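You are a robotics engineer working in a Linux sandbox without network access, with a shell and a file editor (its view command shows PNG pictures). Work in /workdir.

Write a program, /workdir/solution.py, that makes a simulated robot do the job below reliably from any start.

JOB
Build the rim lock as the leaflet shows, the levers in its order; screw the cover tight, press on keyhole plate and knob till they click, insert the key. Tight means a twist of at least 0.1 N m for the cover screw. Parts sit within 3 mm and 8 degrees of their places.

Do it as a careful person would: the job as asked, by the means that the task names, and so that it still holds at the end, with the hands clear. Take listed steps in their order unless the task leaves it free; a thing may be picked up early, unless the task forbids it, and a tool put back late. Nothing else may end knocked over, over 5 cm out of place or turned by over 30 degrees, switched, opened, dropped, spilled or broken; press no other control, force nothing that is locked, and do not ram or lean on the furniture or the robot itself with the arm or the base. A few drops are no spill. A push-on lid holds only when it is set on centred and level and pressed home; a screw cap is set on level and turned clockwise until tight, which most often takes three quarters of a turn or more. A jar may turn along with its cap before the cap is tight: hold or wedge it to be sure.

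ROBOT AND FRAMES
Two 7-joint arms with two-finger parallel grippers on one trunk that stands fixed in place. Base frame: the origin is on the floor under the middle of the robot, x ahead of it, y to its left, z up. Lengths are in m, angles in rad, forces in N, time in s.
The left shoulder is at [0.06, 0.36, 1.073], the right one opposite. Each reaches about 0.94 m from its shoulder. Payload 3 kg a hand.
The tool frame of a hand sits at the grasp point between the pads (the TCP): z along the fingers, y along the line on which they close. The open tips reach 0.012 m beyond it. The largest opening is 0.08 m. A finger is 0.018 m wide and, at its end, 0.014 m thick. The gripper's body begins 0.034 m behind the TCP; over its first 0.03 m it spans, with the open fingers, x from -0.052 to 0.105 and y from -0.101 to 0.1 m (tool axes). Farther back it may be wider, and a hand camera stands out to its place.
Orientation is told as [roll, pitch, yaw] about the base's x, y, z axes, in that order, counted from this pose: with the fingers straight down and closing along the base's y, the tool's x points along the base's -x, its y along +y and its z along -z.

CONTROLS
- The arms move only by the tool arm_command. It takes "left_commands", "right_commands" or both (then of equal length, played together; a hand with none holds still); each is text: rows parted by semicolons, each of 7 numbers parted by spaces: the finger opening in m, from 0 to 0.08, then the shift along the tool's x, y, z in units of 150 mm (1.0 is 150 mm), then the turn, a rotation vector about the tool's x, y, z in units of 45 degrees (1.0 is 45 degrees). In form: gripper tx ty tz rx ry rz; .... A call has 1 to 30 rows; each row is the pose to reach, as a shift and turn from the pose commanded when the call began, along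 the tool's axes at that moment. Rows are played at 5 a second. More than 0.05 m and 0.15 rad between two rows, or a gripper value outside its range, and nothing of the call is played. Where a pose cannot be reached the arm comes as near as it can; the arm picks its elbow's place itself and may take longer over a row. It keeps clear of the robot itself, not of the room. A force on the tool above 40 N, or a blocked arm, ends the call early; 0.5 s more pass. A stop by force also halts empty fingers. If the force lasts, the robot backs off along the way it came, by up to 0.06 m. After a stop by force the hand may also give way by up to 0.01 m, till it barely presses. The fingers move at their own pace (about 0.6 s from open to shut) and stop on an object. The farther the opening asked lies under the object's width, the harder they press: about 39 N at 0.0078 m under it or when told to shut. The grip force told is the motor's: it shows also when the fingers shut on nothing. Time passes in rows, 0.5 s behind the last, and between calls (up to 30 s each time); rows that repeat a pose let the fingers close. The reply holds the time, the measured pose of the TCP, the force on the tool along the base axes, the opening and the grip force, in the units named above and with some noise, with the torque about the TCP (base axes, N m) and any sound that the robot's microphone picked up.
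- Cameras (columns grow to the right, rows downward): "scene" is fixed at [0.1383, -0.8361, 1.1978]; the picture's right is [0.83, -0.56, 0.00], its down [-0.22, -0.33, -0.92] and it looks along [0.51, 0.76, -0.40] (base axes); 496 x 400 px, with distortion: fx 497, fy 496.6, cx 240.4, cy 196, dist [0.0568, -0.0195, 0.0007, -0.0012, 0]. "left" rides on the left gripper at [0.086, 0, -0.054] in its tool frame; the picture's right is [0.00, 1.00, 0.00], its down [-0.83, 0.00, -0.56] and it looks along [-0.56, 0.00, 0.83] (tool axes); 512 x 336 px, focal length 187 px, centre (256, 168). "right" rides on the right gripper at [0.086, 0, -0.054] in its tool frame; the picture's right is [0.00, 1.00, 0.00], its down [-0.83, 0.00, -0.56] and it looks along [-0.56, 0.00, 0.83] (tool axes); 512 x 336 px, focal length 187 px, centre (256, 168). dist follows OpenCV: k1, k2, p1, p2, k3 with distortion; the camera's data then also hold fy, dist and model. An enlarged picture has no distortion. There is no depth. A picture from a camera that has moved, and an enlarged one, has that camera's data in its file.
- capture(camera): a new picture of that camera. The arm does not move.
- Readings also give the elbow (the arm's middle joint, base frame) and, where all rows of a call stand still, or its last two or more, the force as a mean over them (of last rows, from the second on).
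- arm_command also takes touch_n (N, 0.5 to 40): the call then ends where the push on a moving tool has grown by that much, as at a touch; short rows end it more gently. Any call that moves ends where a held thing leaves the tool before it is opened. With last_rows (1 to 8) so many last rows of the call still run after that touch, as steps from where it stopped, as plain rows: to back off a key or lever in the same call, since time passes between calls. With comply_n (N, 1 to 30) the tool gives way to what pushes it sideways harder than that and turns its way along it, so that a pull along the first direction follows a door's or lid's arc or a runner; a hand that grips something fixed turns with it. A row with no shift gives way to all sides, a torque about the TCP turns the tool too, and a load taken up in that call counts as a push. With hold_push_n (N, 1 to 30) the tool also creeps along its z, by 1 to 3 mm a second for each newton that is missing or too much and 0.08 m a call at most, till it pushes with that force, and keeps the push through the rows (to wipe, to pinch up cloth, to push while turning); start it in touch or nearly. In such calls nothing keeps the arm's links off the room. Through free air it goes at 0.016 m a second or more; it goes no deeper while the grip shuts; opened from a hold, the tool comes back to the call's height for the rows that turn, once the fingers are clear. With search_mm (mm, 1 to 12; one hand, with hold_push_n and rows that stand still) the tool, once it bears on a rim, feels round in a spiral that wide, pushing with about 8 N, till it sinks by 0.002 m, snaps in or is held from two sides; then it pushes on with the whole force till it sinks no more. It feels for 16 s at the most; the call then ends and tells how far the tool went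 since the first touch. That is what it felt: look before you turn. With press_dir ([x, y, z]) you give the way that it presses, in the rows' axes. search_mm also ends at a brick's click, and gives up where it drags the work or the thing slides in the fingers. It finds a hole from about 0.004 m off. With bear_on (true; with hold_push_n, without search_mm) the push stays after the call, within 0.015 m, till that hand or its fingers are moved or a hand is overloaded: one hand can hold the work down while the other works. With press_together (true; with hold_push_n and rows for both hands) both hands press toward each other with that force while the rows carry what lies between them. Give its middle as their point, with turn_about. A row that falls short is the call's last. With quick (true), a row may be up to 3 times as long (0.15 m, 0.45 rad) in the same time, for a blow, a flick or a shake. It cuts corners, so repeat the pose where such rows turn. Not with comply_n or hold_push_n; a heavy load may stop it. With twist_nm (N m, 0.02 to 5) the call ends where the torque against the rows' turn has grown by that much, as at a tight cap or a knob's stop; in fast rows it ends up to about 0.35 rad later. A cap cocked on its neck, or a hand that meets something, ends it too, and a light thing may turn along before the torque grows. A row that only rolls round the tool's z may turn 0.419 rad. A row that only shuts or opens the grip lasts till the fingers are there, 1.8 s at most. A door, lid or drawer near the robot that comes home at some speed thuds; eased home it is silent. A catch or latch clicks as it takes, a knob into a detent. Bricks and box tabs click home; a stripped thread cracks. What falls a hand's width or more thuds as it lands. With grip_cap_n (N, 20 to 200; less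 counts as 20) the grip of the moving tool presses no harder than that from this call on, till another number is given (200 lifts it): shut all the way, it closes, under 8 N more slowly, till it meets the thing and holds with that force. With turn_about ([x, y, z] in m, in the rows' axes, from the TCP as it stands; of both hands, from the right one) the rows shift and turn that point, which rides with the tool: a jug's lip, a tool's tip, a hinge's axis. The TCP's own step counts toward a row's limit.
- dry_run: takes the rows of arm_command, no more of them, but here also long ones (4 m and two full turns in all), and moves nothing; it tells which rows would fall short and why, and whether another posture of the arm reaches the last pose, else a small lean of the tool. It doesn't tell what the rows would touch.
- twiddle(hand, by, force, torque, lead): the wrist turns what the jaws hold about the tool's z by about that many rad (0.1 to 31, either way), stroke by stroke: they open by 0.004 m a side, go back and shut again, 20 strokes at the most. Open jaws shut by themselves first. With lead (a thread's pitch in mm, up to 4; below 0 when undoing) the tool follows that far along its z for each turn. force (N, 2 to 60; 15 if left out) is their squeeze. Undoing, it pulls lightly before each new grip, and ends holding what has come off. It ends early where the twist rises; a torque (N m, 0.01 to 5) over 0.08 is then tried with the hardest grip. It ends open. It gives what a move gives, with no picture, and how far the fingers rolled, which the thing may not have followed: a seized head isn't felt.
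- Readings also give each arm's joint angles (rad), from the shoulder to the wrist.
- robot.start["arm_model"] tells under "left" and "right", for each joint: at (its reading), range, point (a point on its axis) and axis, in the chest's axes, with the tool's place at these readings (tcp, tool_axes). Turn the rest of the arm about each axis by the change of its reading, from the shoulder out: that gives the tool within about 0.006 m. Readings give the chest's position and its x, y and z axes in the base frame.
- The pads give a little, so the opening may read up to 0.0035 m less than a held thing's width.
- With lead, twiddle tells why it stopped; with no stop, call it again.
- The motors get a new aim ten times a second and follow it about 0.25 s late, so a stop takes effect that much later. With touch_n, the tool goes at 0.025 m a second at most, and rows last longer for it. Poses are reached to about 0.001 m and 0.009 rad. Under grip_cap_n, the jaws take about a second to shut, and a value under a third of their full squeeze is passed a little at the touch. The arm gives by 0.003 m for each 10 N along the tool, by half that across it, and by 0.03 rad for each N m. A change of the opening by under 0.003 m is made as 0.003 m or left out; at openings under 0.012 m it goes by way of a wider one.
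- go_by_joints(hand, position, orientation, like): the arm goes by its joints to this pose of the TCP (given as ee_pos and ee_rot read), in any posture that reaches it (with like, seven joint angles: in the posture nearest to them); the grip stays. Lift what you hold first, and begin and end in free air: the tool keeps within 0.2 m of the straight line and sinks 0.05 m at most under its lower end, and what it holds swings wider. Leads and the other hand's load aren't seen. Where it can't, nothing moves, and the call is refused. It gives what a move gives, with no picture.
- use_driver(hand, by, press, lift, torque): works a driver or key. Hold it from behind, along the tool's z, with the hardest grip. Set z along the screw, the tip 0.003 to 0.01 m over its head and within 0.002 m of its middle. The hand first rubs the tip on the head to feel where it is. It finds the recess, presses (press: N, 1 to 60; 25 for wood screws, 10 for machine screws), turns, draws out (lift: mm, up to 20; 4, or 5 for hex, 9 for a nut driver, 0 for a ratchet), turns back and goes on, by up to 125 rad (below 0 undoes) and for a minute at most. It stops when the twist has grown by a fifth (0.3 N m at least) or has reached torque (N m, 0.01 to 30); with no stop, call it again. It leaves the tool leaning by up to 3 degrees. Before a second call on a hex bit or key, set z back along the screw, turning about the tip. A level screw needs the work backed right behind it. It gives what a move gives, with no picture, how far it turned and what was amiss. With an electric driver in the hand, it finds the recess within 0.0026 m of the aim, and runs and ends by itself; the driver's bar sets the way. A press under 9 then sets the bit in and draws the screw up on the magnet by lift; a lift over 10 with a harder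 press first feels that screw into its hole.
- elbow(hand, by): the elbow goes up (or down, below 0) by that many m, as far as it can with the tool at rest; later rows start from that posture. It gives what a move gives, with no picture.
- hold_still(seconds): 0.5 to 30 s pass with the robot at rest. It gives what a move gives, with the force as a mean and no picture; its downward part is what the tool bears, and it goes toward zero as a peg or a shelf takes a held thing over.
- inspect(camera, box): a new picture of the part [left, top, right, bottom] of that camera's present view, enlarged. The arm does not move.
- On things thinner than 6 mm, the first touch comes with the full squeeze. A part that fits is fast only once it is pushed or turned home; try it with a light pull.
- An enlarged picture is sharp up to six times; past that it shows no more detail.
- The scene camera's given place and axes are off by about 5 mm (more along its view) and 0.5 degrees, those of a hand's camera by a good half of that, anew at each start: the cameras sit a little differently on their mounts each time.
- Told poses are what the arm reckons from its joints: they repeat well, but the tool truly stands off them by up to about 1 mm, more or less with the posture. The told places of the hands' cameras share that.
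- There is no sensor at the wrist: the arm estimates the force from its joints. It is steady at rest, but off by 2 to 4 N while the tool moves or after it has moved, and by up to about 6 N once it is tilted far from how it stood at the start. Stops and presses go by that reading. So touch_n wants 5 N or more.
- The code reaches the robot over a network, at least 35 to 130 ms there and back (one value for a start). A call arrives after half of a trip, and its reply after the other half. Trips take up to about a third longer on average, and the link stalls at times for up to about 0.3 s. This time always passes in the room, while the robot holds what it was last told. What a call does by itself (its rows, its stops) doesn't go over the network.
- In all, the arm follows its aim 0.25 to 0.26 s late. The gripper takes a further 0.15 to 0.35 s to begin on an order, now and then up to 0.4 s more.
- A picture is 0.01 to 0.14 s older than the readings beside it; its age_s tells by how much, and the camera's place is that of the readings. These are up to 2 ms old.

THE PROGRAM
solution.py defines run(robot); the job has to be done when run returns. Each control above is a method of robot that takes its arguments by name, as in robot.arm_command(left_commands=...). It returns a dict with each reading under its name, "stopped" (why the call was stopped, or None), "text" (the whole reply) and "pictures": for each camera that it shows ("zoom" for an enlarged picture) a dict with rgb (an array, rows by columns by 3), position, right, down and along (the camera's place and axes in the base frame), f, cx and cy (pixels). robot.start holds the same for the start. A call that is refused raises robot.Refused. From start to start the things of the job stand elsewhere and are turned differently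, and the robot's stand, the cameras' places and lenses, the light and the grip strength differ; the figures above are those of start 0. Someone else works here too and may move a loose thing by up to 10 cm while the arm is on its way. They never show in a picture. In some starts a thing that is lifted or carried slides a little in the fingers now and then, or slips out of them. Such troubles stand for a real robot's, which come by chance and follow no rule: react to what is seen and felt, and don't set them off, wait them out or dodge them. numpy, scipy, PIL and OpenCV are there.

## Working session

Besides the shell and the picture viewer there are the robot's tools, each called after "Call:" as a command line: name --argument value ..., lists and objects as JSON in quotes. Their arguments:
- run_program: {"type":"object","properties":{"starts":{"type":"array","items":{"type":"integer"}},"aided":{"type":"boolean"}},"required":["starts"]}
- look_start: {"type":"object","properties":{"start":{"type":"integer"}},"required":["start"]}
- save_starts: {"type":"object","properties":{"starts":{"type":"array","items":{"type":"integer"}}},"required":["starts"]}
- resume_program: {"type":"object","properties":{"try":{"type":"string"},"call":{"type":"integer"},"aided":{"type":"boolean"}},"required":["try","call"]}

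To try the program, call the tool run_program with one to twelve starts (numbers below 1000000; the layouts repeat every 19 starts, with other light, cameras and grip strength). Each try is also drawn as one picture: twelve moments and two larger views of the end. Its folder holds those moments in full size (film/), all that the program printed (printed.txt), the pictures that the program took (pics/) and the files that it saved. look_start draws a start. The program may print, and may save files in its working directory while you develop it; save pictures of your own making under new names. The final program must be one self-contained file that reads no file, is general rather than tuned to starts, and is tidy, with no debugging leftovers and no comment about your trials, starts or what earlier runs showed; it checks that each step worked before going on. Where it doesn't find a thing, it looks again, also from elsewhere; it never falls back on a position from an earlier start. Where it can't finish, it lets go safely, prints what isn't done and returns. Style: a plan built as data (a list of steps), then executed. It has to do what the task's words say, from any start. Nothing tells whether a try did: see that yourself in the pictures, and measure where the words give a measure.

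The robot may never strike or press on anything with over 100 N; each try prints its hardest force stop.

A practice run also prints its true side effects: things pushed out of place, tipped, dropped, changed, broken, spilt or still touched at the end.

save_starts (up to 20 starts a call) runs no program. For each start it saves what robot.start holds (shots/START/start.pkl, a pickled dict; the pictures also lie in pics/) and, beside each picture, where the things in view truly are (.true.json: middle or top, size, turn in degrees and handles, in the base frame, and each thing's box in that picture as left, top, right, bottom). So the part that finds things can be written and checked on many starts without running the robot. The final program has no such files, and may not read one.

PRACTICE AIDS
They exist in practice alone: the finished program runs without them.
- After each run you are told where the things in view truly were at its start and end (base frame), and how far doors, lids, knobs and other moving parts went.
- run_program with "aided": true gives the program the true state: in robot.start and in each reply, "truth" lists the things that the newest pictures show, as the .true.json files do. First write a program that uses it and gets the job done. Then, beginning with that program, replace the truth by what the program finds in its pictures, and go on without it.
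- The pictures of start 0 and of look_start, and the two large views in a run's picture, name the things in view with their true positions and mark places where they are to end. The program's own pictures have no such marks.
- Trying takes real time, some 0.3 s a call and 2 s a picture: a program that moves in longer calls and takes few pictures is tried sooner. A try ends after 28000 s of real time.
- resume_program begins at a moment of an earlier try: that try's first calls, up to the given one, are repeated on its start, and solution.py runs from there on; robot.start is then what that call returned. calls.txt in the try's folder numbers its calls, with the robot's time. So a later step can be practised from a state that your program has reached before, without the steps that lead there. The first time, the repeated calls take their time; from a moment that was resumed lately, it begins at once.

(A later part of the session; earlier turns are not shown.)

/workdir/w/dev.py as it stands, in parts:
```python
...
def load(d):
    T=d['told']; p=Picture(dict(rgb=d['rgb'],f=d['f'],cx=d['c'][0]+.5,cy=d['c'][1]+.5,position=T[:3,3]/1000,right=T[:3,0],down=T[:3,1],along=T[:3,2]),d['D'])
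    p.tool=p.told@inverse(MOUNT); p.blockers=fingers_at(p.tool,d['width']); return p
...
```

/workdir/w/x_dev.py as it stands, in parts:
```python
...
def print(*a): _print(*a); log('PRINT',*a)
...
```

```bash
cd /workdir; grep -h -A1 "twiddle r" runs/032_start*/log.txt | grep -v "^--" | sed 's/.*lead.: 0.05} //' | sed "s/\['stopped.*'pictures'\]//" | paste - - | cut -c1-330
```

```text
p=[ 708.6 -149.5  781.6] w=17.7 F=[-1.6 -0.3 -1.1] t=1091 left_mean force: [0.96, 0.34, -1.5] | right_mean force: [-1.45, -0.09, -1.05] | stops so far: 1, the hardest at 40 N | fingers rolled: 18.326 | strokes: 7	   stopped= None  [0.01, -0.06, -0.11]
p=[ 707.2 -150.6  782.5] w=17.2 F=[-1.4  0.2  0.2] t=1178 left_mean force: [1.2, -1.46, -1.96] | right_mean force: [-1.49, 0.23, 0.16] | stops so far: 1, the hardest at 40 N | fingers rolled: 15.184 | strokes: 6	   stopped= None  [0.27, -0.07, -0.08]
p=[ 707.6 -151.5  782.8] w=17.2 F=[-1.8 -0.4 -1.1] t=1275 left_mean force: [-0.19, -0.43, -1.32] | right_mean force: [-2.47, -0.64, -0.9] | stops so far: 1, the hardest at 40 N | fingers rolled: 18.326 | strokes: 7	   stopped= None  [0.17, -0.08, -0.19]
p=[ 705.7 -150.8  783.1] w=17.2 F=[-1.1  0.7  0.3] t=1364 left_mean force: [1.8, -1.53, -2.34] | right_mean force: [-1.09, 0.81, -0.04] | stops so far: 1, the hardest at 40 N | fingers rolled: 15.184 | strokes: 6	   stopped= None  [0.08, -0.07, -0.09]
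p=[ 705.8 -150.5  782.9] w=17.2 F=[-2.4  0.3 -1.4] t=1452 left_mean force: [0.48, -0.09, -1.16] | right_mean force: [-3.24, 0.25, -1.44] | stops so far: 1, the hardest at 40 N | fingers rolled: 15.184 | strokes: 6	   stopped= None  [0.17, -0.11, -0.22]
p=[ 705.  -148.5  782.7] w=17.2 F=[-3.1  1.  -1. ] t=1539 left_mean force: [-1.03, 0.92, -1.15] | right_mean force: [-3.16, 1.04, -1.02] | stops so far: 1, the hardest at 40 N | fingers rolled: 15.184 | strokes: 6	   stopped= None  [0.13, -0.13, -0.08]
p=[ 704.4 -148.2  782.8] w=17.2 F=[-2.1  1.4 -1.4] t=1626 left_mean force: [1.0, -0.61, -3.36] | right_mean force: [-2.15, 0.94, -1.29] | stops so far: 1, the hardest at 40 N | fingers rolled: 15.184 | strokes: 6	   stopped= None  [0.12, -0.1, -0.09]
p=[ 711.2 -126.4  782.2] w=17.5 F=[ 0.2 -0.1  1.4] t=1196 left_mean force: [-0.07, -1.34, 0.02] | right_mean force: [0.11, -0.09, 0.63] | stops so far: 1, the hardest at 40 N | fingers rolled: 18.151 | strokes: 7	   stopped= None  [-0.07, -0.07, 0.01]
p=[ 708.4 -127.1  782.5] w=17.0 F=[ 0.6 -0.5  2. ] t=1371 left_mean force: [-0.52, -0.13, 0.47] | right_mean force: [0.54, -0.57, 1.92] | stops so far: 1, the hardest at 40 N | fingers rolled: 9.948 | strokes: 7	   stopped= None  [0.05, -0.06, -0.04]
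p=[ 723.2 -154.   782.7] w=17.9 F=[-0.4 -0.4  0. ] t=988 left_mean force: [-0.26, -0.58, 2.7] | right_mean force: [-0.27, -0.48, -0.69] | fingers rolled: 18.326 | strokes: 7	   stopped= None  [0.24, -0.05, 0.03]
p=[ 723.4 -154.   781.8] w=16.3 F=[-0.3 -0.3  0.6] t=1082 left_mean force: [-2.14, -1.4, 0.66] | right_mean force: [-0.38, -0.18, 0.58] | fingers rolled: 18.326 | strokes: 7	   stopped= None  [0.13, -0.15, -0.04]
p=[ 721.9 -154.6  783.4] w=17.1 F=[ 0.  -1.7 -0.3] t=1172 left_mean force: [-0.14, -0.47, 0.65] | right_mean force: [0.44, -1.4, -0.24] | fingers rolled: 15.184 | strokes: 7	   stopped= None  [0.34, -0.04, 0.16]
p=[ 721.7 -155.2  783.4] w=16.3 F=[ 0.6 -1.1  1. ] t=1263 left_mean force: [-0.52, -0.57, 1.26] | right_mean force: [0.41, -1.22, 0.95] | fingers rolled: 15.184 | strokes: 6	   stopped= None  [0.16, 0.19, -0.05]
p=[ 720.6 -152.9  783.4] w=16.3 F=[-0.1 -1.3  1.3] t=1352 left_mean force: [-1.71, -0.87, 1.33] | right_mean force: [0.24, -1.09, 0.97] | fingers rolled: 15.184 | strokes: 6	   stopped= None  [0.29, 0.05, 0.02]
p=[ 721.  -154.5  782.7] w=16.3 F=[-0.4 -0.4 -0.9] t=1443 left_mean force: [-2.07, 0.15, 0.36] | right_mean force: [0.22, -0.08, -0.85] | fingers rolled: 15.184 | strokes: 6	   stopped= None  [0.38, -0.02, 0.09]
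p=[ 720.9 -153.5  783.6] w=16.7 F=[ 0.7  0.1 -0.4] t=1543 left_mean force: [-1.74, 0.29, 0.86] | right_mean force: [0.73, 0.15, -0.36] | fingers rolled: 15.324 | strokes: 7	   stopped= None  [0.06, 0.12, 0.19]
p=[ 720.6 -153.7  782.7] w=17.1 F=[ 0.  -0.7  0.3] t=1626 left_mean force: [-1.61, -0.99, 0.67] | right_mean force: [0.03, -0.72, 0.18] | fingers rolled: 11.275 | strokes: 6	   stopped= None  [0.19, -0.1, 0.08]
p=[ 698.  -108.9  783.3] w=17.5 F=[-0.9  2.2 -1.8] t=1388 left_mean force: [0.53, -0.03, 0.41] | right_mean force: [-1.77, 1.67, -1.79] | stops so far: 1, the hardest at 40 N | fingers rolled: 18.5 | strokes: 8	   stopped= None  [-0.35, -0.09, 0.03]
p=[ 727.9 -156.5  783.1] w=17.4 F=[-0.3  1.1 -0.6] t=967 left_mean force: [2.19, 0.13, -0.62] | right_mean force: [-0.33, 0.95, -1.35] | stops so far: 1, the hardest at 40 N | fingers rolled: 18.151 | strokes: 7	   stopped= None  [-0.01, -0.09, 0.09]
p=[ 725.6 -155.8  782.9] w=17.0 F=[0.8 0.4 1. ] t=1153 left_mean force: [1.77, -0.53, -0.43] | right_mean force: [0.85, 0.25, 1.09] | stops so far: 1, the hardest at 40 N | fingers rolled: 11.938 | strokes: 7 | stopped: the twist at the wrist rose to the torque asked for	   stopped= the twist at the wrist rose to the torque aske
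p=[ 725.2 -156.4  782.5] w=17.0 F=[1.3 0.8 0.3] t=1243 left_mean force: [0.02, 0.67, -0.28] | right_mean force: [1.48, 1.02, 0.33] | stops so far: 1, the hardest at 40 N | fingers rolled: 11.083 | strokes: 8 | stopped: the twist at the wrist rose to the torque asked for	   stopped= the twist at the wrist rose to the torque asked
p=[706.3 -44.6 782.3] w=17.7 F=[0.3 0.1 0.4] t=1379 left_mean force: [0.8, 1.26, -0.13] | right_mean force: [0.37, 0.34, -0.41] | stops so far: 1, the hardest at 40 N | fingers rolled: 18.326 | strokes: 7	   stopped= None  [0.03, -0.01, -0.06]
p=[706.2 -44.  781.7] w=17.4 F=[-0.1  0.4  0.5] t=1470 left_mean force: [0.59, 1.19, 0.55] | right_mean force: [-0.15, 0.24, 0.6] | stops so far: 1, the hardest at 40 N | fingers rolled: 18.326 | strokes: 7	   stopped= None  [-0.02, 0.07, 0.1]
p=[705.7 -43.9 782.9] w=17.0 F=[-0.2  0.8  0.7] t=1556 left_mean force: [0.29, -0.04, -0.87] | right_mean force: [-0.37, 0.88, 0.53] | stops so far: 1, the hardest at 40 N | fingers rolled: 13.09 | strokes: 7	   stopped= None  [-0.14, -0.22, 0.18]
p=[ 710.  -144.8  782.4] w=17.7 F=[-0.6  1.2 -1.8] t=1030 left_mean force: [-0.28, -0.87, 0.28] | right_mean force: [-0.61, 1.53, -1.86] | stops so far: 1, the hardest at 40 N | fingers rolled: 18.5 | strokes: 7	   stopped= None  [-0.13, 0.01, 0.23]
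p=[ 707.6 -142.2  783.8] w=16.8 F=[-0.6 -0.2 -1.7] t=1221 left_mean force: [0.93, -1.42, 0.83] | right_mean force: [-0.76, -0.02, -1.66] | stops so far: 1, the hardest at 40 N | fingers rolled: 15.062 | strokes: 7	   stopped= None  [0.07, -0.06, 0.21]
p=[ 707.2 -143.4  782.6] w=17.1 F=[ 0.   1.3 -2.6] t=1310 left_mean force: [2.0, 1.2, -1.69] | right_mean force: [0.02, 1.52, -2.56] | stops so far: 1, the hardest at 40 N | fingers rolled: 15.359 | strokes: 7	   stopped= None  [-0.17, 0.01, 0.04]
p=[ 706.6 -141.3  782.8] w=17.1 F=[-1.5  1.  -1.8] t=1397 left_mean force: [-1.0, 0.48, 1.84] | right_mean force: [-1.59, 0.84, -1.94] | stops so far: 1, the hardest at 40 N | fingers rolled: 15.184 | strokes: 6	   stopped= None  [-0.09, -0.17, 0.12]
p=[ 705.4 -142.7  784. ] w=16.2 F=[-1.9  0.6 -1.2] t=1481 left_mean force: [0.68, -2.19, -0.43] | right_mean force: [-1.13, 0.32, -1.46] | stops so far: 1, the hardest at 40 N | fingers rolled: 15.184 | strokes: 6	   stopped= None  [-0.12, -0.15, 0.11]
p=[ 704.7 -141.1  783.2] w=16.5 F=[-0.4 -0.7 -0.8] t=1570 left_mean force: [-1.93, 0.78, -1.61] | right_mean force: [-0.29, -0.73, -0.78] | stops so far: 1, the hardest at 40 N | fingers rolled: 15.184 | strokes: 6	   stopped= None  [0.06, -0.02, 0.22]
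p=[ 703.6 -140.3  782.3] w=16.5 F=[-0.2 -0.1 -1.1] t=1656 left_mean force: [-0.06, 1.3, -1.34] | right_mean force: [-0.28, -0.06, -1.15] | stops so far: 1, the hardest at 40 N | fingers rolled: 15.184 | strokes: 6	   stopped= None  [-0.05, 0.05, 0.2]
p=[ 729.6 -144.6  780.7] w=17.8 F=[ 0.9  0.9 -0.2] t=1142 left_mean force: [2.1, 0.43, 0.79] | right_mean force: [1.69, 1.08, -1.01] | fingers rolled: 18.326 | strokes: 7	   stopped= None  [-0.01, 0.15, -0.11]
p=[ 730.9 -145.   782.3] w=17.1 F=[ 2.6  2.1 -1. ] t=1234 left_mean force: [0.13, -0.38, -2.51] | right_mean force: [2.42, 2.0, -1.19] | fingers rolled: 18.326 | strokes: 7	   stopped= None  [-0.35, 0.3, -0.04]
p=[ 730.1 -144.   783.2] w=17.0 F=[ 1.5  1.  -0.1] t=1319 left_mean force: [0.58, -1.47, 1.07] | right_mean force: [2.36, 0.84, -0.52] | fingers rolled: 15.184 | strokes: 6	   stopped= None  [-0.17, 0.11, -0.26]
p=[ 730.4 -145.1  787.2] w=17.0 F=[ 0.1  2.2 -0.7] t=1428 left_mean force: [1.08, -1.32, -0.15] | right_mean force: [0.06, 1.94, -0.67] | fingers rolled: 13.142 | strokes: 8 | stopped: it turns too hard, or the strokes slip, at about 0.14 N m	   stopped= it turns too hard, or the strokes slip, at about 0.14 N m  [-0.38, -0.07, -
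p=[ 729.6 -143.4  783.1] w=17.0 F=[ 0.7  2.1 -0.6] t=1522 left_mean force: [2.36, 0.54, 1.15] | right_mean force: [1.1, 2.1, -0.73] | fingers rolled: 15.202 | strokes: 7	   stopped= None  [-0.27, 0.06, -0.14]
p=[ 728.5 -145.1  781.6] w=17.1 F=[1.8 1.3 0. ] t=1614 left_mean force: [-0.14, -0.28, 0.15] | right_mean force: [1.61, 1.38, -0.45] | fingers rolled: 9.756 | strokes: 7	   stopped= None  [-0.11, 0.22, -0.13]
p=[ 729.3 -145.3  784.6] w=0.0 F=[2.1 2.8 1. ] t=1713 left_mean force: [0.35, -1.17, -0.88] | right_mean force: [2.0, 3.08, 0.99] | fingers rolled: 13.003 | strokes: 7 | stopped: the grip shut on nothing	   stopped= the grip shut on nothing  [-0.37, 0.2, -0.06]
p=[ 720.8 -152.   781.5] w=17.7 F=[ 1.8 -0.2 -1.7] t=1199 left_mean force: [1.7, 1.43, -1.87] | right_mean force: [1.64, -0.26, -1.7] | stops so far: 2, the hardest at 40 N | fingers rolled: 18.326 | strokes: 7	   stopped= None  [0.0, 0.15, -0.08]
p=[ 719.5 -151.8  781.4] w=17.4 F=[ 2.2  0.7 -0.6] t=1289 left_mean force: [0.23, 1.7, -1.8] | right_mean force: [1.96, 0.81, -0.57] | stops so far: 2, the hardest at 40 N | fingers rolled: 18.326 | strokes: 7	   stopped= None  [0.03, 0.31, -0.14]
p=[ 720.9 -151.8  782.4] w=17.1 F=[ 1.8  1.  -1.3] t=1377 left_mean force: [-0.53, 2.32, 0.14] | right_mean force: [0.72, 0.47, -0.71] | stops so far: 2, the hardest at 40 N | fingers rolled: 15.184 | strokes: 6	   stopped= None  [-0.26, 0.45, 0.18]
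p=[ 719.7 -151.7  782.6] w=17.1 F=[ 2.2  0.6 -2.1] t=1468 left_mean force: [-0.63, 2.15, -1.62] | right_mean force: [2.3, 0.56, -2.06] | stops so far: 2, the hardest at 40 N | fingers rolled: 15.184 | strokes: 7	   stopped= None  [0.07, 0.35, 0.17]
p=[ 720.2 -152.3  782.9] w=17.1 F=[ 1.5  0.4 -0.5] t=1554 left_mean force: [1.38, 2.55, -1.66] | right_mean force: [0.93, 0.28, -0.59] | stops so far: 2, the hardest at 40 N | fingers rolled: 15.184 | strokes: 6	   stopped= None  [-0.04, 0.32, 0.08]
p=[ 719.3 -152.6  782.7] w=16.5 F=[ 2.5  0.5 -0.6] t=1640 left_mean force: [0.37, 3.01, -0.8] | right_mean force: [2.45, 0.52, -0.66] | stops so far: 2, the hardest at 40 N | fingers rolled: 15.184 | strokes: 6	   stopped= None  [-0.09, 0.21, 0.05]
p=[ 719.9 -152.3  782.7] w=16.5 F=[ 2.8  0.8 -0.5] t=1726 left_mean force: [0.74, 1.69, -1.61] | right_mean force: [2.77, 0.71, -0.52] | stops so far: 2, the hardest at 40 N | fingers rolled: 15.184 | strokes: 6	   stopped= None  [-0.07, 0.5, 0.0]
p=[ 708.6 -122.9  782.2] w=17.6 F=[-0.8  0.1 -0.9] t=923 left_mean force: [0.43, 0.13, 0.37] | right_mean force: [-1.16, -0.07, -1.6] | fingers rolled: 18.326 | strokes: 7	   stopped= None  [-0.05, -0.17, 0.19]
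p=[ 707.7 -123.   781.2] w=16.5 F=[ 0.   2.5 -1. ] t=1016 left_mean force: [0.85, 0.1, -0.91] | right_mean force: [0.02, 2.62, -1.06] | fingers rolled: 18.326 | strokes: 7	   stopped= None  [-0.25, -0.25, 0.2]
p=[ 706.5 -122.6  782.4] w=16.9 F=[ 0.1  1.1 -1.4] t=1101 left_mean force: [-0.1, 1.06, -1.05] | right_mean force: [-0.07, 1.01, -1.5] | fingers rolled: 8.604 | strokes: 7 | stopped: the twist at the wrist rose to the torque asked for	   stopped= the twist at the wrist rose to the torque asked for  [-0.02, -0.17, 0.18]
p=[ 707.3 -124.1  782.5] w=16.1 F=[ 0.8  0.2 -0.9] t=1186 left_mean force: [-0.83, 1.75, -1.27] | right_mean force: [0.89, 0.09, -0.77] | fingers rolled: 11.292 | strokes: 6 | stopped: the twist at the wrist rose to the torque asked for	   stopped= the twist at the wrist rose to the torque asked for  [-0.04, -0.04, 0.4]
p=[728.9 -12.5 781.7] w=17.9 F=[ 0.  -0.1 -0.4] t=1437 left_mean force: [0.21, 1.53, 0.2] | right_mean force: [0.04, -0.16, -0.55] | fingers rolled: 18.151 | strokes: 7	   stopped= None  [-0.05, -0.17, 0.11]
p=[728.8 -13.  782.3] w=16.7 F=[0.9 0.4 0.1] t=1530 left_mean force: [0.32, 0.64, -0.78] | right_mean force: [0.59, 0.49, -0.79] | fingers rolled: 18.326 | strokes: 7	   stopped= None  [-0.09, -0.03, 0.05]
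p=[729.1 -12.3 782.4] w=16.1 F=[ 0.1  0.  -0.3] t=1627 left_mean force: [0.08, 1.63, -1.61] | right_mean force: [0.27, -0.17, -0.51] | fingers rolled: 18.326 | strokes: 7	   stopped= None  [-0.01, -0.27, 0.16]
p=[ 707.3 -139.5  782. ] w=17.5 F=[ 0.  -1.5 -0.7] t=988 left_mean force: [1.83, -0.59, 0.77] | right_mean force: [0.07, -1.52, -0.64] | stops so far: 1, the hardest at 40 N | fingers rolled: 18.326 | strokes: 7	   stopped= None  [-0.08, 0.09, -0.09]
p=[ 706.  -139.   782.1] w=17.1 F=[-1.6 -0.7 -1. ] t=1157 left_mean force: [0.29, -0.59, 0.27] | right_mean force: [-1.64, -0.81, -0.98] | stops so far: 1, the hardest at 40 N | fingers rolled: 15.184 | strokes: 6	   stopped= None  [0.12, 0.1, -0.09]
p=[ 705.7 -138.3  782.4] w=15.7 F=[-1.9 -0.8 -0.8] t=1244 left_mean force: [1.1, -0.22, 0.42] | right_mean force: [-1.8, -0.82, -0.67] | stops so far: 1, the hardest at 40 N | fingers rolled: 15.184 | strokes: 6	   stopped= None  [-0.02, 0.03, 0.02]
p=[ 705.2 -138.1  782.2] w=15.7 F=[-0.3 -0.9  0.5] t=1338 left_mean force: [1.31, -0.78, 0.0] | right_mean force: [-0.28, -0.87, 0.55] | stops so far: 1, the hardest at 40 N | fingers rolled: 18.326 | strokes: 7	   stopped= None  [0.05, 0.42, -0.09]
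p=[ 704.6 -138.1  782.4] w=16.1 F=[-2.7 -0.8  0.7] t=1434 left_mean force: [1.82, 0.3, 0.66] | right_mean force: [-2.94, -0.91, 0.69] | stops so far: 1, the hardest at 40 N | fingers rolled: 18.326 | strokes: 7	   stopped= None  [-0.05, -0.23, -0.08]
p=[ 704.  -137.6  782.2] w=16.1 F=[-1.5 -0.2  1.1] t=1530 left_mean force: [2.68, -0.16, -0.72] | right_mean force: [-1.43, -0.13, 1.04] | stops so far: 1, the hardest at 40 N | fingers rolled: 18.326 | strokes: 7	   stopped= None  [0.01, 0.0, 0.12]
p=[ 703.7 -136.   782.2] w=16.1 F=[-1.5 -0.8  0.1] t=1626 left_mean force: [-0.11, 1.04, 0.07] | right_mean force: [-1.5, -0.75, 0.14] | stops so far: 1, the hardest at 40 N | fingers rolled: 18.326 | strokes: 7	   stopped= None  [0.03, 0.06, 0.01]
p=[ 696.6 -113.3  782.3] w=15.9 F=[-0.7 -1.2 -0.8] t=1157 left_mean force: [1.97, 1.44, -0.14] | right_mean force: [-0.71, -1.16, -0.85] | fingers rolled: 4.835 | strokes: 4 | stopped: the twist at the wrist rose to the torque asked for	   stopped= the twist at the wrist rose to the torque asked for  [0.06, -0.2, 0.1]
p=[ 696.4 -112.4  782.3] w=15.9 F=[-1.   0.6 -0.7] t=1197 left_mean force: [1.64, 0.83, 0.71] | right_mean force: [-1.07, 0.62, -0.72] | fingers rolled: 0.855 | strokes: 2 | stopped: the twist at the wrist rose to the torque asked for	   stopped= the twist at the wrist rose to the torque asked for  [-0.27, -0.13, 0.1]
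p=[704.7   0.9 783.3] w=17.4 F=[-1.1  0.2  0.2] t=1333 left_mean force: [1.76, 0.2, 0.18] | right_mean force: [-1.27, 0.24, -0.25] | fingers rolled: 18.151 | strokes: 7	   stopped= None  [-0.14, -0.1, 0.0]
p=[703.2   1.6 781.3] w=17.4 F=[-2.4 -0.4 -1.4] t=1425 left_mean force: [1.22, 1.49, 0.98] | right_mean force: [-2.37, -0.29, -1.47] | fingers rolled: 18.151 | strokes: 7	   stopped= None  [0.02, -0.38, 0.1]
p=[702.9   1.4 782.6] w=16.8 F=[-1.9  0.8 -0.9] t=1469 left_mean force: [0.92, 0.93, 0.56] | right_mean force: [-1.93, 0.88, -0.91] | fingers rolled: 1.92 | strokes: 3 | stopped: the twist at the wrist rose to the torque asked for	   stopped= the twist at the wrist rose to the torque asked for  [-0.2, -0.34, 0.04]
p=[702.1   0.  782.2] w=16.8 F=[ 0.1  0.6 -0.4] t=1509 left_mean force: [1.52, -0.04, 0.22] | right_mean force: [0.09, 0.54, -0.41] | fingers rolled: 0.663 | strokes: 2 | stopped: the twist at the wrist rose to the torque asked for	   stopped= the twist at the wrist rose to the torque asked for  [-0.12, 0.0, -0.04]
```

```bash
cd /workdir; for s in 36 38 44 47 42; do echo == $s; awk '/^STEP 16/{p=1} p' runs/032_start$s/log.txt | grep -E "TRUE.*(screw |case)|twiddle r|hold_st|^STEP" | sed 's/{.hand.*0.05} //; s/left_mean.*right_mean force: [^|]*|//' | cut -c1-200 | head -40; done; python3 - <<'E'
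import json,glob
f=sorted(glob.glob('/workdir/shots/0/*.true.json')+glob.glob('/workdir/shots/0/pics/*.true.json'))
print(f)
for x in json.load(open(f[-1])) if isinstance(json.load(open(f[-1])),list) else json.load(open(f[-1]))['things']:
    if 'screw' in x['name']: print(x)
E
```

```text
== 36
STEP 16 fit the first screw real 1698 cpu 101 {'arm_command': 1327, 'inspect': 214, 'capture': 10}
STEP 17 tighten the first screw real 1868 cpu 106 {'arm_command': 1478, 'inspect': 227, 'capture': 10}
  #587 hold_st r rows=1 {'seconds': 0.5} p=[ 708.3 -150.3  781.6] w=9.9 F=[-1.3 -0.6 -0.8] t=999  stops so far: 1, the hardest at 40 N
  #602 twiddle r rows=1 p=[ 708.6 -149.5  781.6] w=17.7 F=[-1.6 -0.3 -1.1] t=1091  stops so far: 1, the hardest at 40 N | fingers rolled: 18.326 | strokes: 7
  #617 twiddle r rows=1 p=[ 707.2 -150.6  782.5] w=17.2 F=[-1.4  0.2  0.2] t=1178  stops so far: 1, the hardest at 40 N | fingers rolled: 15.184 | strokes: 6
  #633 twiddle r rows=1 p=[ 707.6 -151.5  782.8] w=17.2 F=[-1.8 -0.4 -1.1] t=1275  stops so far: 1, the hardest at 40 N | fingers rolled: 18.326 | strokes: 7
  #649 twiddle r rows=1 p=[ 705.7 -150.8  783.1] w=17.2 F=[-1.1  0.7  0.3] t=1364  stops so far: 1, the hardest at 40 N | fingers rolled: 15.184 | strokes: 6
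  #664 twiddle r rows=1 p=[ 705.8 -150.5  782.9] w=17.2 F=[-2.4  0.3 -1.4] t=1452  stops so far: 1, the hardest at 40 N | fingers rolled: 15.184 | strokes: 6
  #679 twiddle r rows=1 p=[ 705.  -148.5  782.7] w=17.2 F=[-3.1  1.  -1. ] t=1539  stops so far: 1, the hardest at 40 N | fingers rolled: 15.184 | strokes: 6
  #693 twiddle r rows=1 p=[ 704.4 -148.2  782.8] w=17.2 F=[-2.1  1.4 -1.4] t=1626  stops so far: 1, the hardest at 40 N | fingers rolled: 15.184 | strokes: 6
END 22:37:19 {'arm_command': 1779, 'inspect': 256, 'capture': 10, 'hold_still': 10, 'twiddle': 2117}
== 38
STEP 16 fit the first screw real 1690 cpu 100 {'arm_command': 1349, 'inspect': 191, 'capture': 7}
STEP 17 tighten the first screw real 1828 cpu 105 {'arm_command': 1470, 'inspect': 201, 'capture': 7}
  #547 twiddle r rows=1 p=[ 723.2 -154.   782.7] w=17.9 F=[-0.4 -0.4  0. ] t=988  fingers rolled: 18.326 | strokes: 7
  #563 twiddle r rows=1 p=[ 723.4 -154.   781.8] w=16.3 F=[-0.3 -0.3  0.6] t=1082  fingers rolled: 18.326 | strokes: 7
  #579 twiddle r rows=1 p=[ 721.9 -154.6  783.4] w=17.1 F=[ 0.  -1.7 -0.3] t=1172  fingers rolled: 15.184 | strokes: 7
  #594 twiddle r rows=1 p=[ 721.7 -155.2  783.4] w=16.3 F=[ 0.6 -1.1  1. ] t=1263  fingers rolled: 15.184 | strokes: 6
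  #608 twiddle r rows=1 p=[ 720.6 -152.9  783.4] w=16.3 F=[-0.1 -1.3  1.3] t=1352  fingers rolled: 15.184 | strokes: 6
  #622 twiddle r rows=1 p=[ 721.  -154.5  782.7] w=16.3 F=[-0.4 -0.4 -0.9] t=1443  fingers rolled: 15.184 | strokes: 6
  #636 twiddle r rows=1 p=[ 720.9 -153.5  783.6] w=16.7 F=[ 0.7  0.1 -0.4] t=1543  fingers rolled: 15.324 | strokes: 7
  #649 twiddle r rows=1 p=[ 720.6 -153.7  782.7] w=17.1 F=[ 0.  -0.7  0.3] t=1626  fingers rolled: 11.275 | strokes: 6
== 44
STEP 16 fit the first screw real 1688 cpu 91 {'arm_command': 1365, 'inspect': 192, 'capture': 3}
STEP 17 tighten the first screw real 1817 cpu 96 {'arm_command': 1481, 'inspect': 201, 'capture': 3}
  #507 twiddle r rows=1 p=[ 708.6 -122.9  782.2] w=17.6 F=[-0.8  0.1 -0.9] t=923  fingers rolled: 18.326 | strokes: 7
  #522 twiddle r rows=1 p=[ 707.7 -123.   781.2] w=16.5 F=[ 0.   2.5 -1. ] t=1016  fingers rolled: 18.326 | strokes: 7
  #537 twiddle r rows=1 p=[ 706.5 -122.6  782.4] w=16.9 F=[ 0.1  1.1 -1.4] t=1101  fingers rolled: 8.604 | strokes: 7 | stopped: the twist at the wrist rose to the torque asked for
  #551 twiddle r rows=1 p=[ 707.3 -124.1  782.5] w=16.1 F=[ 0.8  0.2 -0.9] t=1186  fingers rolled: 11.292 | strokes: 6 | stopped: the twist at the wrist rose to the torque asked for
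STEP 18 fit the second screw real 3462 cpu 104 {'arm_command': 1634, 'inspect': 218, 'capture': 3, 'twiddle': 1467}
STEP 19 tighten the second screw real 3755 cpu 134 {'arm_command': 1854, 'inspect': 251, 'capture': 7, 'twiddle': 1467}
  #662 twiddle r rows=1 p=[728.9 -12.5 781.7] w=17.9 F=[ 0.  -0.1 -0.4] t=1437  fingers rolled: 18.151 | strokes: 7
  #677 twiddle r rows=1 p=[728.8 -13.  782.3] w=16.7 F=[0.9 0.4 0.1] t=1530  fingers rolled: 18.326 | strokes: 7
  #691 twiddle r rows=1 p=[729.1 -12.3 782.4] w=16.1 F=[ 0.1  0.  -0.3] t=1627  fingers rolled: 18.326 | strokes: 7
== 47
STEP 16 fit the first screw real 1807 cpu 103 {'arm_command': 1466, 'inspect': 202, 'capture': 4}
STEP 17 tighten the first screw real 1987 cpu 108 {'arm_command': 1629, 'inspect': 212, 'capture': 4}
  #553 hold_st r rows=1 {'seconds': 0.5} p=[ 698.1 -113.1  781.3] w=9.9 F=[-0.7  1.6  0.4] t=1018 left_mean force: [0.01, 0.34, 0.72] | right_mean force: [-0.86, 1.77, 0.46]
  #568 hold_st r rows=1 {'seconds': 0.5} p=[ 697.2 -113.3  781.6] w=16.5 F=[-0.9 -0.2  0. ] t=1103 left_mean force: [1.48, 0.51, 0.07] | right_mean force: [-0.83, -0.28, 0.09]
  #583 twiddle r rows=1 p=[ 696.6 -113.3  782.3] w=15.9 F=[-0.7 -1.2 -0.8] t=1157  fingers rolled: 4.835 | strokes: 4 | stopped: the twist at the wrist rose to the torque asked for
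  #597 twiddle r rows=1 p=[ 696.4 -112.4  782.3] w=15.9 F=[-1.   0.6 -0.7] t=1197  fingers rolled: 0.855 | strokes: 2 | stopped: the twist at the wrist rose to the torque asked for
STEP 18 fit the second screw real 3443 cpu 117 {'arm_command': 1794, 'inspect': 230, 'capture': 4, 'hold_still': 24, 'twiddle': 268}
STEP 19 tighten the second screw real 3580 cpu 121 {'arm_command': 1916, 'inspect': 240, 'capture': 4, 'hold_still': 24, 'twiddle': 268}
  #645 twiddle r rows=1 p=[704.7   0.9 783.3] w=17.4 F=[-1.1  0.2  0.2] t=1333  fingers rolled: 18.151 | strokes: 7
  #660 twiddle r rows=1 p=[703.2   1.6 781.3] w=17.4 F=[-2.4 -0.4 -1.4] t=1425  fingers rolled: 18.151 | strokes: 7
  #675 twiddle r rows=1 p=[702.9   1.4 782.6] w=16.8 F=[-1.9  0.8 -0.9] t=1469  fingers rolled: 1.92 | strokes: 3 | stopped: the twist at the wrist rose to the torque asked for
  #690 twiddle r rows=1 p=[702.1   0.  782.2] w=16.8 F=[ 0.1  0.6 -0.4] t=1509  fingers rolled: 0.663 | strokes: 2 | stopped: the twist at the wrist rose to the torque asked for
STEP 20 fit the spindle real 4735 cpu 129 {'arm_command': 2061, 'inspect': 254, 'capture': 4, 'hold_still': 24, 'twiddle': 1255}
STEP 21 fit the keyhole plate real 4793 cpu 133 {'arm_command': 2108, 'inspect': 262, 'capture': 4, 'hold_still': 24, 'twiddle': 1255}
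END 22:35:45 {'arm_command': 2124, 'inspect': 262, 'capture': 4, 'hold_still': 24, 'twiddle': 1255}
== 42
STEP 16 fit the first screw real 1998 cpu 140 {'arm_command': 1555, 'inspect': 234, 'capture': 11}
STEP 17 tighten the first screw real 2201 cpu 149 {'arm_command': 1727, 'inspect': 256, 'capture': 11}
  #608 twiddle r rows=1 p=[ 729.6 -144.6  780.7] w=17.8 F=[ 0.9  0.9 -0.2] t=1142  fingers rolled: 18.326 | strokes: 7
  #622 twiddle r rows=1 p=[ 730.9 -145.   782.3] w=17.1 F=[ 2.6  2.1 -1. ] t=1234  fingers rolled: 18.326 | strokes: 7
  #636 twiddle r rows=1 p=[ 730.1 -144.   783.2] w=17.0 F=[ 1.5  1.  -0.1] t=1319  fingers rolled: 15.184 | strokes: 6
  #651 twiddle r rows=1 p=[ 730.4 -145.1  787.2] w=17.0 F=[ 0.1  2.2 -0.7] t=1428  fingers rolled: 13.142 | strokes: 8 | stopped: it turns too hard, or the strokes slip, at about 0.14 N m
  #666 twiddle r rows=1 p=[ 729.6 -143.4  783.1] w=17.0 F=[ 0.7  2.1 -0.6] t=1522  fingers rolled: 15.202 | strokes: 7
  #680 twiddle r rows=1 p=[ 728.5 -145.1  781.6] w=17.1 F=[1.8 1.3 0. ] t=1614  fingers rolled: 9.756 | strokes: 7
  #693 twiddle r rows=1 p=[ 729.3 -145.3  784.6] w=0.0 F=[2.1 2.8 1. ] t=1713  fingers rolled: 13.003 | strokes: 7 | stopped: the grip shut on nothing
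['/workdir/shots/0/pics/000_left.true.json', '/workdir/shots/0/pics/000_right.true.json', '/workdir/shots/0/pics/000_scene.true.json']
```

```bash
cd /workdir; cat src/b_models.py
```

```text
from a_geometry import *

# ----------------------------------------------------------------------------
# The hand
# ----------------------------------------------------------------------------

DOWN = pose(rotation=np.diag([-1.0, 1.0, -1.0]))
MOUNT = shift(86.1, 0, -53.6) @ turn("y", -34.21) @ turn("z", 90)
TIP_REACH, TIP_HALF, TIP_RADIUS = 12.2, 8.8, 4.45


def make_finger():
    """A finger in the tool's axes; y counts outward from its pad, which has crossed grooves."""
    def slab(outline, y, side):
        return np.c_[side * outline[:, 0], np.full(len(outline), y), outline[:, 1]]

    def tip(x, z):
        corner = arc(TIP_HALF - TIP_RADIUS, TIP_REACH - TIP_RADIUS, TIP_RADIUS, 0, 90, 5)
        return np.vstack([[(x, z), (TIP_HALF, z)], corner, [(x, TIP_REACH)]])

    solids = []
    for side in (-1, 1):
        solids.append(np.vstack([slab(tip(2.16, 5.68), 0.06, side), slab(tip(0, 3.52), 1.6, side)]))
        solids.append(np.vstack([slab(rectangle(2.16, TIP_HALF, -5.33, 1.36), 0.06, side),
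                                 slab(rectangle(0, TIP_HALF, -5.33, 3.52), 1.6, side)]))
    for z, depths in ((-5.33, (1.6, 9.65)), (-5.82, (9.65, 14.45))):
        solids.append(np.vstack([slab(tip(0, z), y, side) for y in depths for side in (-1, 1)]))
    solids.append(np.vstack([at_height(rectangle(-9.06, 9.06, 8.16, 15.62), -5.82),
                             at_height(rectangle(-10.46, 10.46, 18.52, 26.4), -24)]))
    return Shape(solids)


def make_palm():
    """The gripper's body with the box on its back, the camera on its stalk, and the wrist."""
    def across(outline, half):
        return np.array([(x, y, z) for x, z in outline for y in (-half, half)], float)

    body = [box(-18, 18, -95, 95, -40, -34), box(-21, 21, -101, 101, -60, -40), box(-32, 32, -104, 104, -105, -90)]
    return Shape([np.vstack(body), box(-52, -20, -17, 17, -86, -44), lathe(0, 0, [(50, -150), (50, -100)]),
                  across([(92, -45), (73, -59), (92, -84), (111, -70)], 14),
                  across([(80, -62), (85, -75), (30, -105), (25, -92)], 8)], spacing=2.0)


FINGER = make_finger()
PALM = make_palm()
FINGER_SKIN = Shape([box(-TIP_HALF, TIP_HALF, 0, 14.45, -5.8, TIP_REACH), FINGER.volumes[-1]]).skin(1.6)
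PALM_SKIN = PALM.skin(4.0)


def fingers_at(tool, width):
    return [(FINGER, tool @ turn("z", side) @ shift(y=width / 2)) for side in (0, 180)]


@lru_cache(maxsize=64)
def finger_points(width):
    return np.vstack([apply(place, FINGER_SKIN) for _, place in fingers_at(np.eye(4), width)])


# ----------------------------------------------------------------------------
# The lock's parts and what they lie on; each has its origin in its underside
# ----------------------------------------------------------------------------

TABLE = 740.0
FLOOR, RIM, LID = 3.0, 24.0, 27.0
PIVOT, HUB, KEYWAY = (-22, -14), (-50, 38), (10, -38)
SCREW_POSTS = ((52, -41), (-62, -40))


def pin(x, y, radius, z0, z1, taper=1.8):
    return lathe(x, y, [(radius, z0), (radius, z1 - taper), (radius - taper / 2.1, z1)], 16)


def keyhole(x, y):
    return np.vstack([arc(x, y, 3.55, -55, 235, 16), [(x - 2.05, y - 13), (x + 2.05, y - 13)]])


def make_case():
    walls = [(-78, -75, -56, 56), (-75, 75, -56, -53), (-75, 21.4, 53, 56), (30.6, 75, 53, 56),
             (75, 78, -56, -26.6), (75, 78, -1.4, 11.4), (75, 78, 32.6, 56)]
    solids = [box(-78, 78, -56, 56, 0, FLOOR), box(21.4, 30.6, 53, 56, FLOOR, 8),
              box(-45, -42, 16, 28, FLOOR, 10)]
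    solids += [box(*wall, FLOOR, RIM) for wall in walls]
    solids += [pin(*at, 2.8, FLOOR, 30, 2.0) for at in (PIVOT, (62, 44))]
    solids += [pin(14, y, 2, FLOOR, 12) for y in (15.5, 28.5)]
    solids += [pin(*arc(*HUB, 11.4, angle, angle, 1)[0], 2, FLOOR, 9) for angle in (45, 135, 215, 325)]
    solids += [lathe(*at, [(6.5, FLOOR), (6.5, RIM)]) for at in SCREW_POSTS]
    solids += [box(x - 1.4, x + 1.4, y - 1.2, y + 1.2, FLOOR, 8)
               for x in (-39.5, -17.5) for y in (16.25, 27.75)]
    holes = [(arc(*at, 2.5), RIM) for at in SCREW_POSTS] + [(arc(*KEYWAY, 3.5), FLOOR)]
    return Shape(solids, [loop(at_height(*hole)) for hole in holes], spacing=1.5)


def make_follower():
    return Shape([lathe(0, 0, [(9, 0), (9, 20)]), box(-4, 4, -20, -7, 0, 8), pin(0, -16, 2, 8, 17)],
                 opening(rectangle(-4.3, 4.3, -4.3, 4.3), 0, 20))


def make_latch():
    head = [(50, -10), (80, -10), (89, 7), (89, 10), (50, 10)]
    return Shape([box(-14, 50, -4, 4, 0, 8), prism(head, 0, 19), box(69.6, 74.4, 10, 14.8, 0, 19),
                  pin(-8, 0, 2, 8, 17)])


def make_snib():
    return Shape([box(-8, 8, -10, -2, 0, 19.8), box(-4.2, 4.2, -2, 2, 6, 19.8),
                  soft_box(-8.2, 8.2, 2, 10, 0, 20, 1.8)])


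def make_spring():
    """The coil as a tube along x."""
    lying = shift(z=4) @ turn("y", 90)
    rims = [(apply(lying, rim), apply(turn("y", 90), facing)) for rim, facing in opening(arc(0, 0, 2.95), -13, 13)]
    return Shape([apply(lying, lathe(0, 0, [(3.9, -13), (3.9, 13)]))], rims, spacing=0.7)


def make_bolt():
    return Shape([box(-42, 48, -9, 9, 0, 3), box(48, 78, -12, 12, 0, 20), pin(14, 0, 2.15, 3, 20)],
                 opening(rectangle(-38, -18.9, -3.1, 3.1), 0, 3))


def make_link():
    return Shape([prism(np.vstack([arc(21, 0, 6, -90, 90, 9), arc(-21, 0, 6, 90, 270, 9)]), 0, 4)],
                 opening(arc(21, 0, 2.5, count=16), 0, 4) + opening(arc(-21, 0, 2.5, count=16), 0, 4))


def make_lever():
    heel = np.vstack([arc(0, 0, 8, 108, 252, 9), [(14, -13), (25, -13), (25, 13), (14, 13)]])
    toe = [(39, -13), (52, -13), (62, -8.5), (62, 9), (57, 13), (39, 13)]
    holes = (arc(0, 0, 3.1, count=16), rectangle(33.3, 38.7, -3.1, 3.1), rectangle(47.1, 53, -3.1, 3.1))
    return Shape([prism(heel, 0, 3), box(25, 39, -10, 13, 0, 3), prism(toe, 0, 3)],
                 [rim for hole in holes for rim in opening(hole, 0, 3)]
                 + [loop(at_height([(6, -9.7), (6, 9.7)], 3)), loop(at_height([(25, -13), (25, 13)], 3))])


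def make_cover():
    holes = [arc(*at, 3.3) for at in (PIVOT, (62, 44), *SCREW_POSTS)] + [arc(*HUB, 6.55), keyhole(*KEYWAY)]
    return Shape([prism(rounded(-78, 78, -56, 56, 1.5, 3), 0, 3), soft_box(-14, 34, -3.4, 10.1, 1, 13.4, 2)]
                 + [pin(KEYWAY[0] + x, KEYWAY[1], 1.5, 3, 6.5, 1.2) for x in (-9, 9)],
                 [rim for hole in holes for rim in opening(hole, 0, 3)], spacing=1.5)


def make_screw():
    return Shape([lathe(0, 0, [(1.5, 0), (2.95, 1.5), (2.95, 11)]), lathe(0, 0, [(5.5, 11), (5.5, 13.7), (4.5, 15)])],
                 [loop(at_height(arc(0, 0, 3.1), 15))], spacing=0.7)


def make_plate():
    holes = (keyhole(0, 0), arc(-9, 0, 1.95, count=12), arc(9, 0, 1.95, count=12))
    return Shape([prism(rounded(-14, 14, -17, 11, 8), 0, 6)],
                 [rim for hole in holes for rim in opening(hole, 0, 6)])


def make_rose():
    return Shape([lathe(0, 0, [(17, 0), (17, 6.2), (14.5, 8.2), (10, 9)], 32)], opening(arc(0, 0, 6.15), 0, 9))


def make_key():
    def standing(outline, x):
        return np.c_[np.full(len(outline), x), outline]

    bow = np.vstack([standing(arc(0, 63, 13), x) for x in (-2.25, 2.25)])
    return Shape([lathe(0, 0, [(2.85, 0), (2.85, 52)], 16), bow, box(-1.5, 1.5, -11.7, -2, 5, 19.8)],
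                 [loop(standing(arc(0, 64, 7), 2.25 * side), (side, 0.0, 0.0)) for side in (-1, 1)])


def make_knob():
    angles = np.radians([-70, -55, -40, -27, -13, 0, 13, 27, 40, 55, 70, 85])
    radii = 23 * np.cos(angles) ** np.where(angles > 0, 0.8, 0.93)
    heights = 29.65 + np.where(angles > 0, 14.3, 13.5) * np.sin(angles)
    return Shape([lathe(0, 0, [(9.45, 0), (9.45, 18)]), lathe(0, 0, [(9.4, 14), (12.5, 18)]),
                  lathe(0, 0, zip(radii, heights), 32)], spacing=1.5)


def make_rack():
    solids = [box(-55, 55, -218.5, 71, 0, 8), box(-50, 50, -140, -104, 8, 30), box(-50, 50, -194, -170, 8, 20)]
    cradle = [box(x - 28, x - 24, y + 42.4, y + 45.6, 8, 20) for x in (-10, 10) for y in (-6.1, 6.1)]
    props = [box(-23, -17, -9, 9, 8, 15.5), box(17, 23, -9, 9, 8, 15.5), box(16, 52, -68, -40, 8, 15.5),
             box(-34, -26, -58, -50, 8, 20)]
    return Shape(solids, blanks=cradle + props, spacing=2.0)


def make_tray():
    rails = [box(x - 2, x + 2, -76, 76, 8, 15.5) for x in (-76, -28, 28, 76)]
    return Shape([box(-102, 102, -85, 85, 0, 8)], blanks=rails, spacing=2.0)


def make_screwdriver():
    def round_bar(profile):
        return apply(shift(-90, 0, 14.5) @ turn("y", 90), lathe(0, 0, profile, 16))

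    return Shape([round_bar([(7, 1), (13, 5), (16.5, 14), (16.5, 58), (12, 85)]),
                  round_bar([(12, 85), (13, 98), (10, 105), (5, 107)]),
                  round_bar([(2.8, 107), (2.8, 194), (1, 198)])], spacing=2.0)


LEANING = turn("y", 30) @ turn("z", -90) @ turn("x", 90)
LEVER_ICONS = ((120, 257, 0), (187, 257, 0), (-147.7, 169.3, 0), (-80.7, 169.3, 0), (-13.7, 169.3, 0))


def make_leaflet():
    """The sheet as it leans; LEANING maps its face (x to the right, y upward) to its foot."""
    strips = [apply(LEANING, box(-210, 210, y, y + 9, -4, -0.2)) for y in range(-4, 297, 9)]
    frames = [rectangle(-210, 210, -4.5, 297), rectangle(-201, 201, 3.7, 265.7), rectangle(-201, 201, 90.5, 178.5),
              rectangle(-134, 134, 90.5, 265.7), rectangle(-67, 67, 3.7, 265.7)]
    lines = [loop(apply(LEANING, at_height(frame, 0)), LEANING[:3, 2]) for frame in frames]
    return Shape(lines=lines, blanks=strips, spacing=3.0)


def up_to(degrees):
    return range(-degrees, degrees + 1, 3)


@dataclass
class Grip:
    """Where the pads go on a part that lies in the pose `rest`.

    They close along the direction `across` (degrees), reach down to the height `tips` and are
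    centred on (x, y) at the height `level`; the hand takes one of the `leans`.
    On a thin part they `sink` so much deeper, unless they meet what it lies on.
    """
    x: float
    y: float
    across: float
    width: float
    tips: float
    level: float
    leans: tuple = up_to(21)
    round: bool = False
    sink: float = 0.0
    rest: np.ndarray = field(default_factory=pose)

    def tool(self, flip, lean):
        """The tool's pose in the part's frame; it leans about the closing direction, camera up."""
        angle, depth = np.radians(max(abs(lean), 1e-6)), self.level - self.tips
        chord = min(2 * TIP_HALF / np.cos(angle), 2 * depth / np.sin(2 * angle))
        side = 1 if lean >= 0 else -1
        corner = side * (chord / 2 - depth * np.tan(angle))
        return (inverse(self.rest) @ flat(self.x, self.y, self.tips, self.across - 90 + flip) @ DOWN
                @ shift(x=-corner) @ turn("y", lean) @ shift(side * TIP_HALF, 0, -TIP_REACH))

    def toppled(self, rest):
        """The like grips on the part as it lies in another pose."""
        change = rest @ inverse(self.rest)
        closing = (change @ turn("z", self.across))[:3, 0]
        if self.round and tilt_of(rest) < 160:
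            closing = unit(np.cross(rest[:3, 2], (0, 0, 1)))
        if abs(closing[2]) > 0.3:
            return []
        across, grips = np.degrees(np.arctan2(closing[1], closing[0])), []
        for rise in (0, 2, 4):
            x, y, level = apply(change, (self.x, self.y, self.level + rise))
            grips += [Grip(x, y, across, self.width, tips, level, range(-42, 13, 3), self.round, rest=rest)
                      for tips in sorted({max(level - depth, 0.6) for depth in (9, 7, 5)})]
        return grips


@dataclass
class Kind:
    """A kind of thing, carried by its `grips` or else by its `spares`, and slid by its `handles`.

    It looks alike every `period` degrees of yaw (0: at any yaw). It may topple onto its `sides`,
    given as (tilt, spin); from a tilt of `tips_back` it falls onto its base, if it `stands` at all.
    A `vague` shape lets false poses score that much more than the true one.
    """
    shape: Shape
    period: float = 360.0
    grips: tuple = ()
    handles: tuple = ()
    sides: tuple = ()
    spares: tuple = ()
    shows_yaw: bool = True
    stands: bool = True
    tips_back: float = 25.0
    vague: float = 0.0

    def height(self):
        return self.shape.corners[:, 2].max()

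    def grounded(self, place):
        return lifted(place, -self.shape.bottom(place))

    def rests(self):
        """The poses in which it may lie on the plane z = 0, the upright one first."""
        return [pose(), *(self.grounded(turn("x", tilt) @ turn("z", spin)) for tilt, spin in self.sides)]

    def righted(self, place):
        """The nearest pose on the plane z = 0 from which the toppled thing falls onto its base."""
        axis = unit(np.cross(place[2, :3], (0, 0, 1)))
        return self.grounded(from_vector(np.r_[0, 0, 0, np.radians(self.tips_back) * axis]))

    def grips_at(self, place, spare=False):
        """The grips, or the spares, on the thing as it lies in this pose."""
        grips = self.spares if spare else self.grips
        if not is_toppled(place):
            return [grip for grip in grips if not is_toppled(grip.rest)]
        return [side for grip in grips for side in grip.toppled(self.grounded(place))]

    def alike(self, place):
        """The poses that are the same as this one."""
        return [place @ turn("z", yaw) for yaw in np.arange(0, 360, 360 if is_toppled(place) else self.period or 15)]

    def nearest(self, place, other):
        """Of the poses that are the same as this one, the one that is turned most like the other."""
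        angle = yaw_of(inverse(place) @ other)
        return place @ turn("z", self.period * round(angle / self.period) if self.period else angle)


def round_pin(x, width, tips, level):
    return tuple(Grip(x, 0, across, width, tips, level, up_to(33), round=True) for across in range(0, 180, 15))


def end_to_end(x, height):
    """A grip on the top and the underside of a part that lies on its side."""
    return Grip(x, -height / 2, 90, height, -7, 0, rest=turn("x", 90))


LEVER_COLOURS = ("red", "yellow", "green", "blue", "white")
LEVER = Kind(make_lever(), 360, (Grip(20, 0, 90, 26, 0.6, 3, up_to(6), sink=1.8),),
             spares=(Grip(46, 0, 90, 26, 0.6, 3, up_to(6), sink=1.8), Grip(27, 0, 0, 70, 0.6, 3, up_to(6), sink=1.8)))
SCREW = Kind(make_screw(), 0, (Grip(0, 0, 0, 11, 11.4, 14, up_to(9), round=True, sink=1.5),),
             sides=((75, 0), (180, 0)), shows_yaw=False, stands=False)
KINDS = {
    "case": Kind(make_case(), handles=tuple(Grip(x, -54.5, 90, 3, 12, 20) for x in (12, -8, -28))),
    "follower": Kind(make_follower(), 360, (Grip(0, 0, 0, 18, 9, 16, round=True),),
                     sides=((90, 75), (90, -75), (180, 0)),
                     spares=(*(Grip(0, 0, across, 18, 9, 16, round=True) for across in (45, 90, 135)),
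                             end_to_end(0, 20))),
    "latch": Kind(make_latch(), 360, (Grip(69.5, 3.5, 0, 39, 9, 16),),
                  (Grip(69.5, 0, 0, 39, 4, 14, up_to(33)), *round_pin(-8, 4, 8.7, 16)), ((90, 0), (90, 172.6)),
                  (Grip(59, 0, 90, 20, 5, 12), Grip(40, 0, 90, 8, 0.6, 6), end_to_end(62, 19))),
    "snib": Kind(make_snib(), 360, (Grip(0, 0, 90, 20, 10, 16), Grip(0, -11, 0, 16, 10, 16)),
                 sides=((90, 0), (90, 90), (90, 180), (90, 270)), spares=(Grip(0, 0, 0, 16.4, 10, 16),)),
    "spring": Kind(make_spring(), 180, (Grip(0, 0, 90, 8, 1.5, 5.3, (-18, 18)),), vague=0.1),
    "bolt": Kind(make_bolt(), 360, (Grip(63, 0, 0, 30, 6, 15),), round_pin(14, 4.3, 4.5, 15), ((90, 0), (90, 180)),
                 (Grip(58, 0, 90, 24, 6, 13), Grip(14, 0, 90, 4.3, 7, 14), end_to_end(58, 20))),
    "link": Kind(make_link(), 180, (Grip(0, 0, 90, 12, -1.5, 3, up_to(9)),
                                    Grip(0, 0, 90, 12, 0.6, 4, up_to(9), sink=1.5))),
    **{f"{colour} lever": LEVER for colour in LEVER_COLOURS},
    "cover": Kind(make_cover(), 360, (Grip(0, 3.35, 90, 13.5, 4, 10), Grip(10, 3.35, 0, 48, 4, 10))),
    "first screw": SCREW,
    "second screw": SCREW,
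    "spindle": Kind(Shape([soft_box(-4, 4, -4, 4, 0, 50, 0.6)]), 90, (Grip(0, 0, 0, 8, 36, 43),),
                    sides=((90, 0),), stands=False),
    "keyhole plate": Kind(make_plate(), 360, (Grip(0, 0, 0, 28, 1.2, 5, up_to(12)),
                                              Grip(0, -3, 90, 28, 1.2, 5, up_to(12)))),
    "rose": Kind(make_rose(), 0, (Grip(0, 0, 0, 34, 0.8, 5, up_to(12), round=True),), shows_yaw=False),
    "key": Kind(make_key(), 360, (Grip(0, 0, 0, 4.5, 54, 63),), sides=((90, 90), (90, 270)),
                spares=(Grip(0, 0, 90, 26, 54, 62),), stands=False),
    "knob": Kind(make_knob(), 90, (Grip(0, 0, 0, 46, 21.3, 30, round=True),), sides=((64, 0), (180, 0)),
                 shows_yaw=False, tips_back=0),
    "rack": Kind(make_rack(), handles=(Grip(0, -182, 90, 24, 11, 17),)),
    "tray": Kind(make_tray(), 180),
    "mat": Kind(Shape([box(-104, 104, -81, 81, 0, 3)], spacing=2.0), 180),
    "screwdriver": Kind(make_screwdriver()),
    "leaflet": Kind(make_leaflet()),
}
CLOSED_CASE = Kind(Shape.joined([(KINDS["case"].shape, shift()), (KINDS["cover"].shape, shift(z=RIM))], 2.0))

RACK_PLACES = {
    "knob": flat(-30, -54, 8), "link": flat(0, 0, 16), "keyhole plate": flat(34, -50.8, 16),
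    "snib": flat(30, 44.2, 8), "spring": flat(-26, 44, 15), "spindle": flat(-36.4, -122, 8),
    "key": flat(36, -117.8, 8) @ turn("x", 3),
    "first screw": flat(36, -182, 9), "second screw": flat(-36, -182, 9),
}
```

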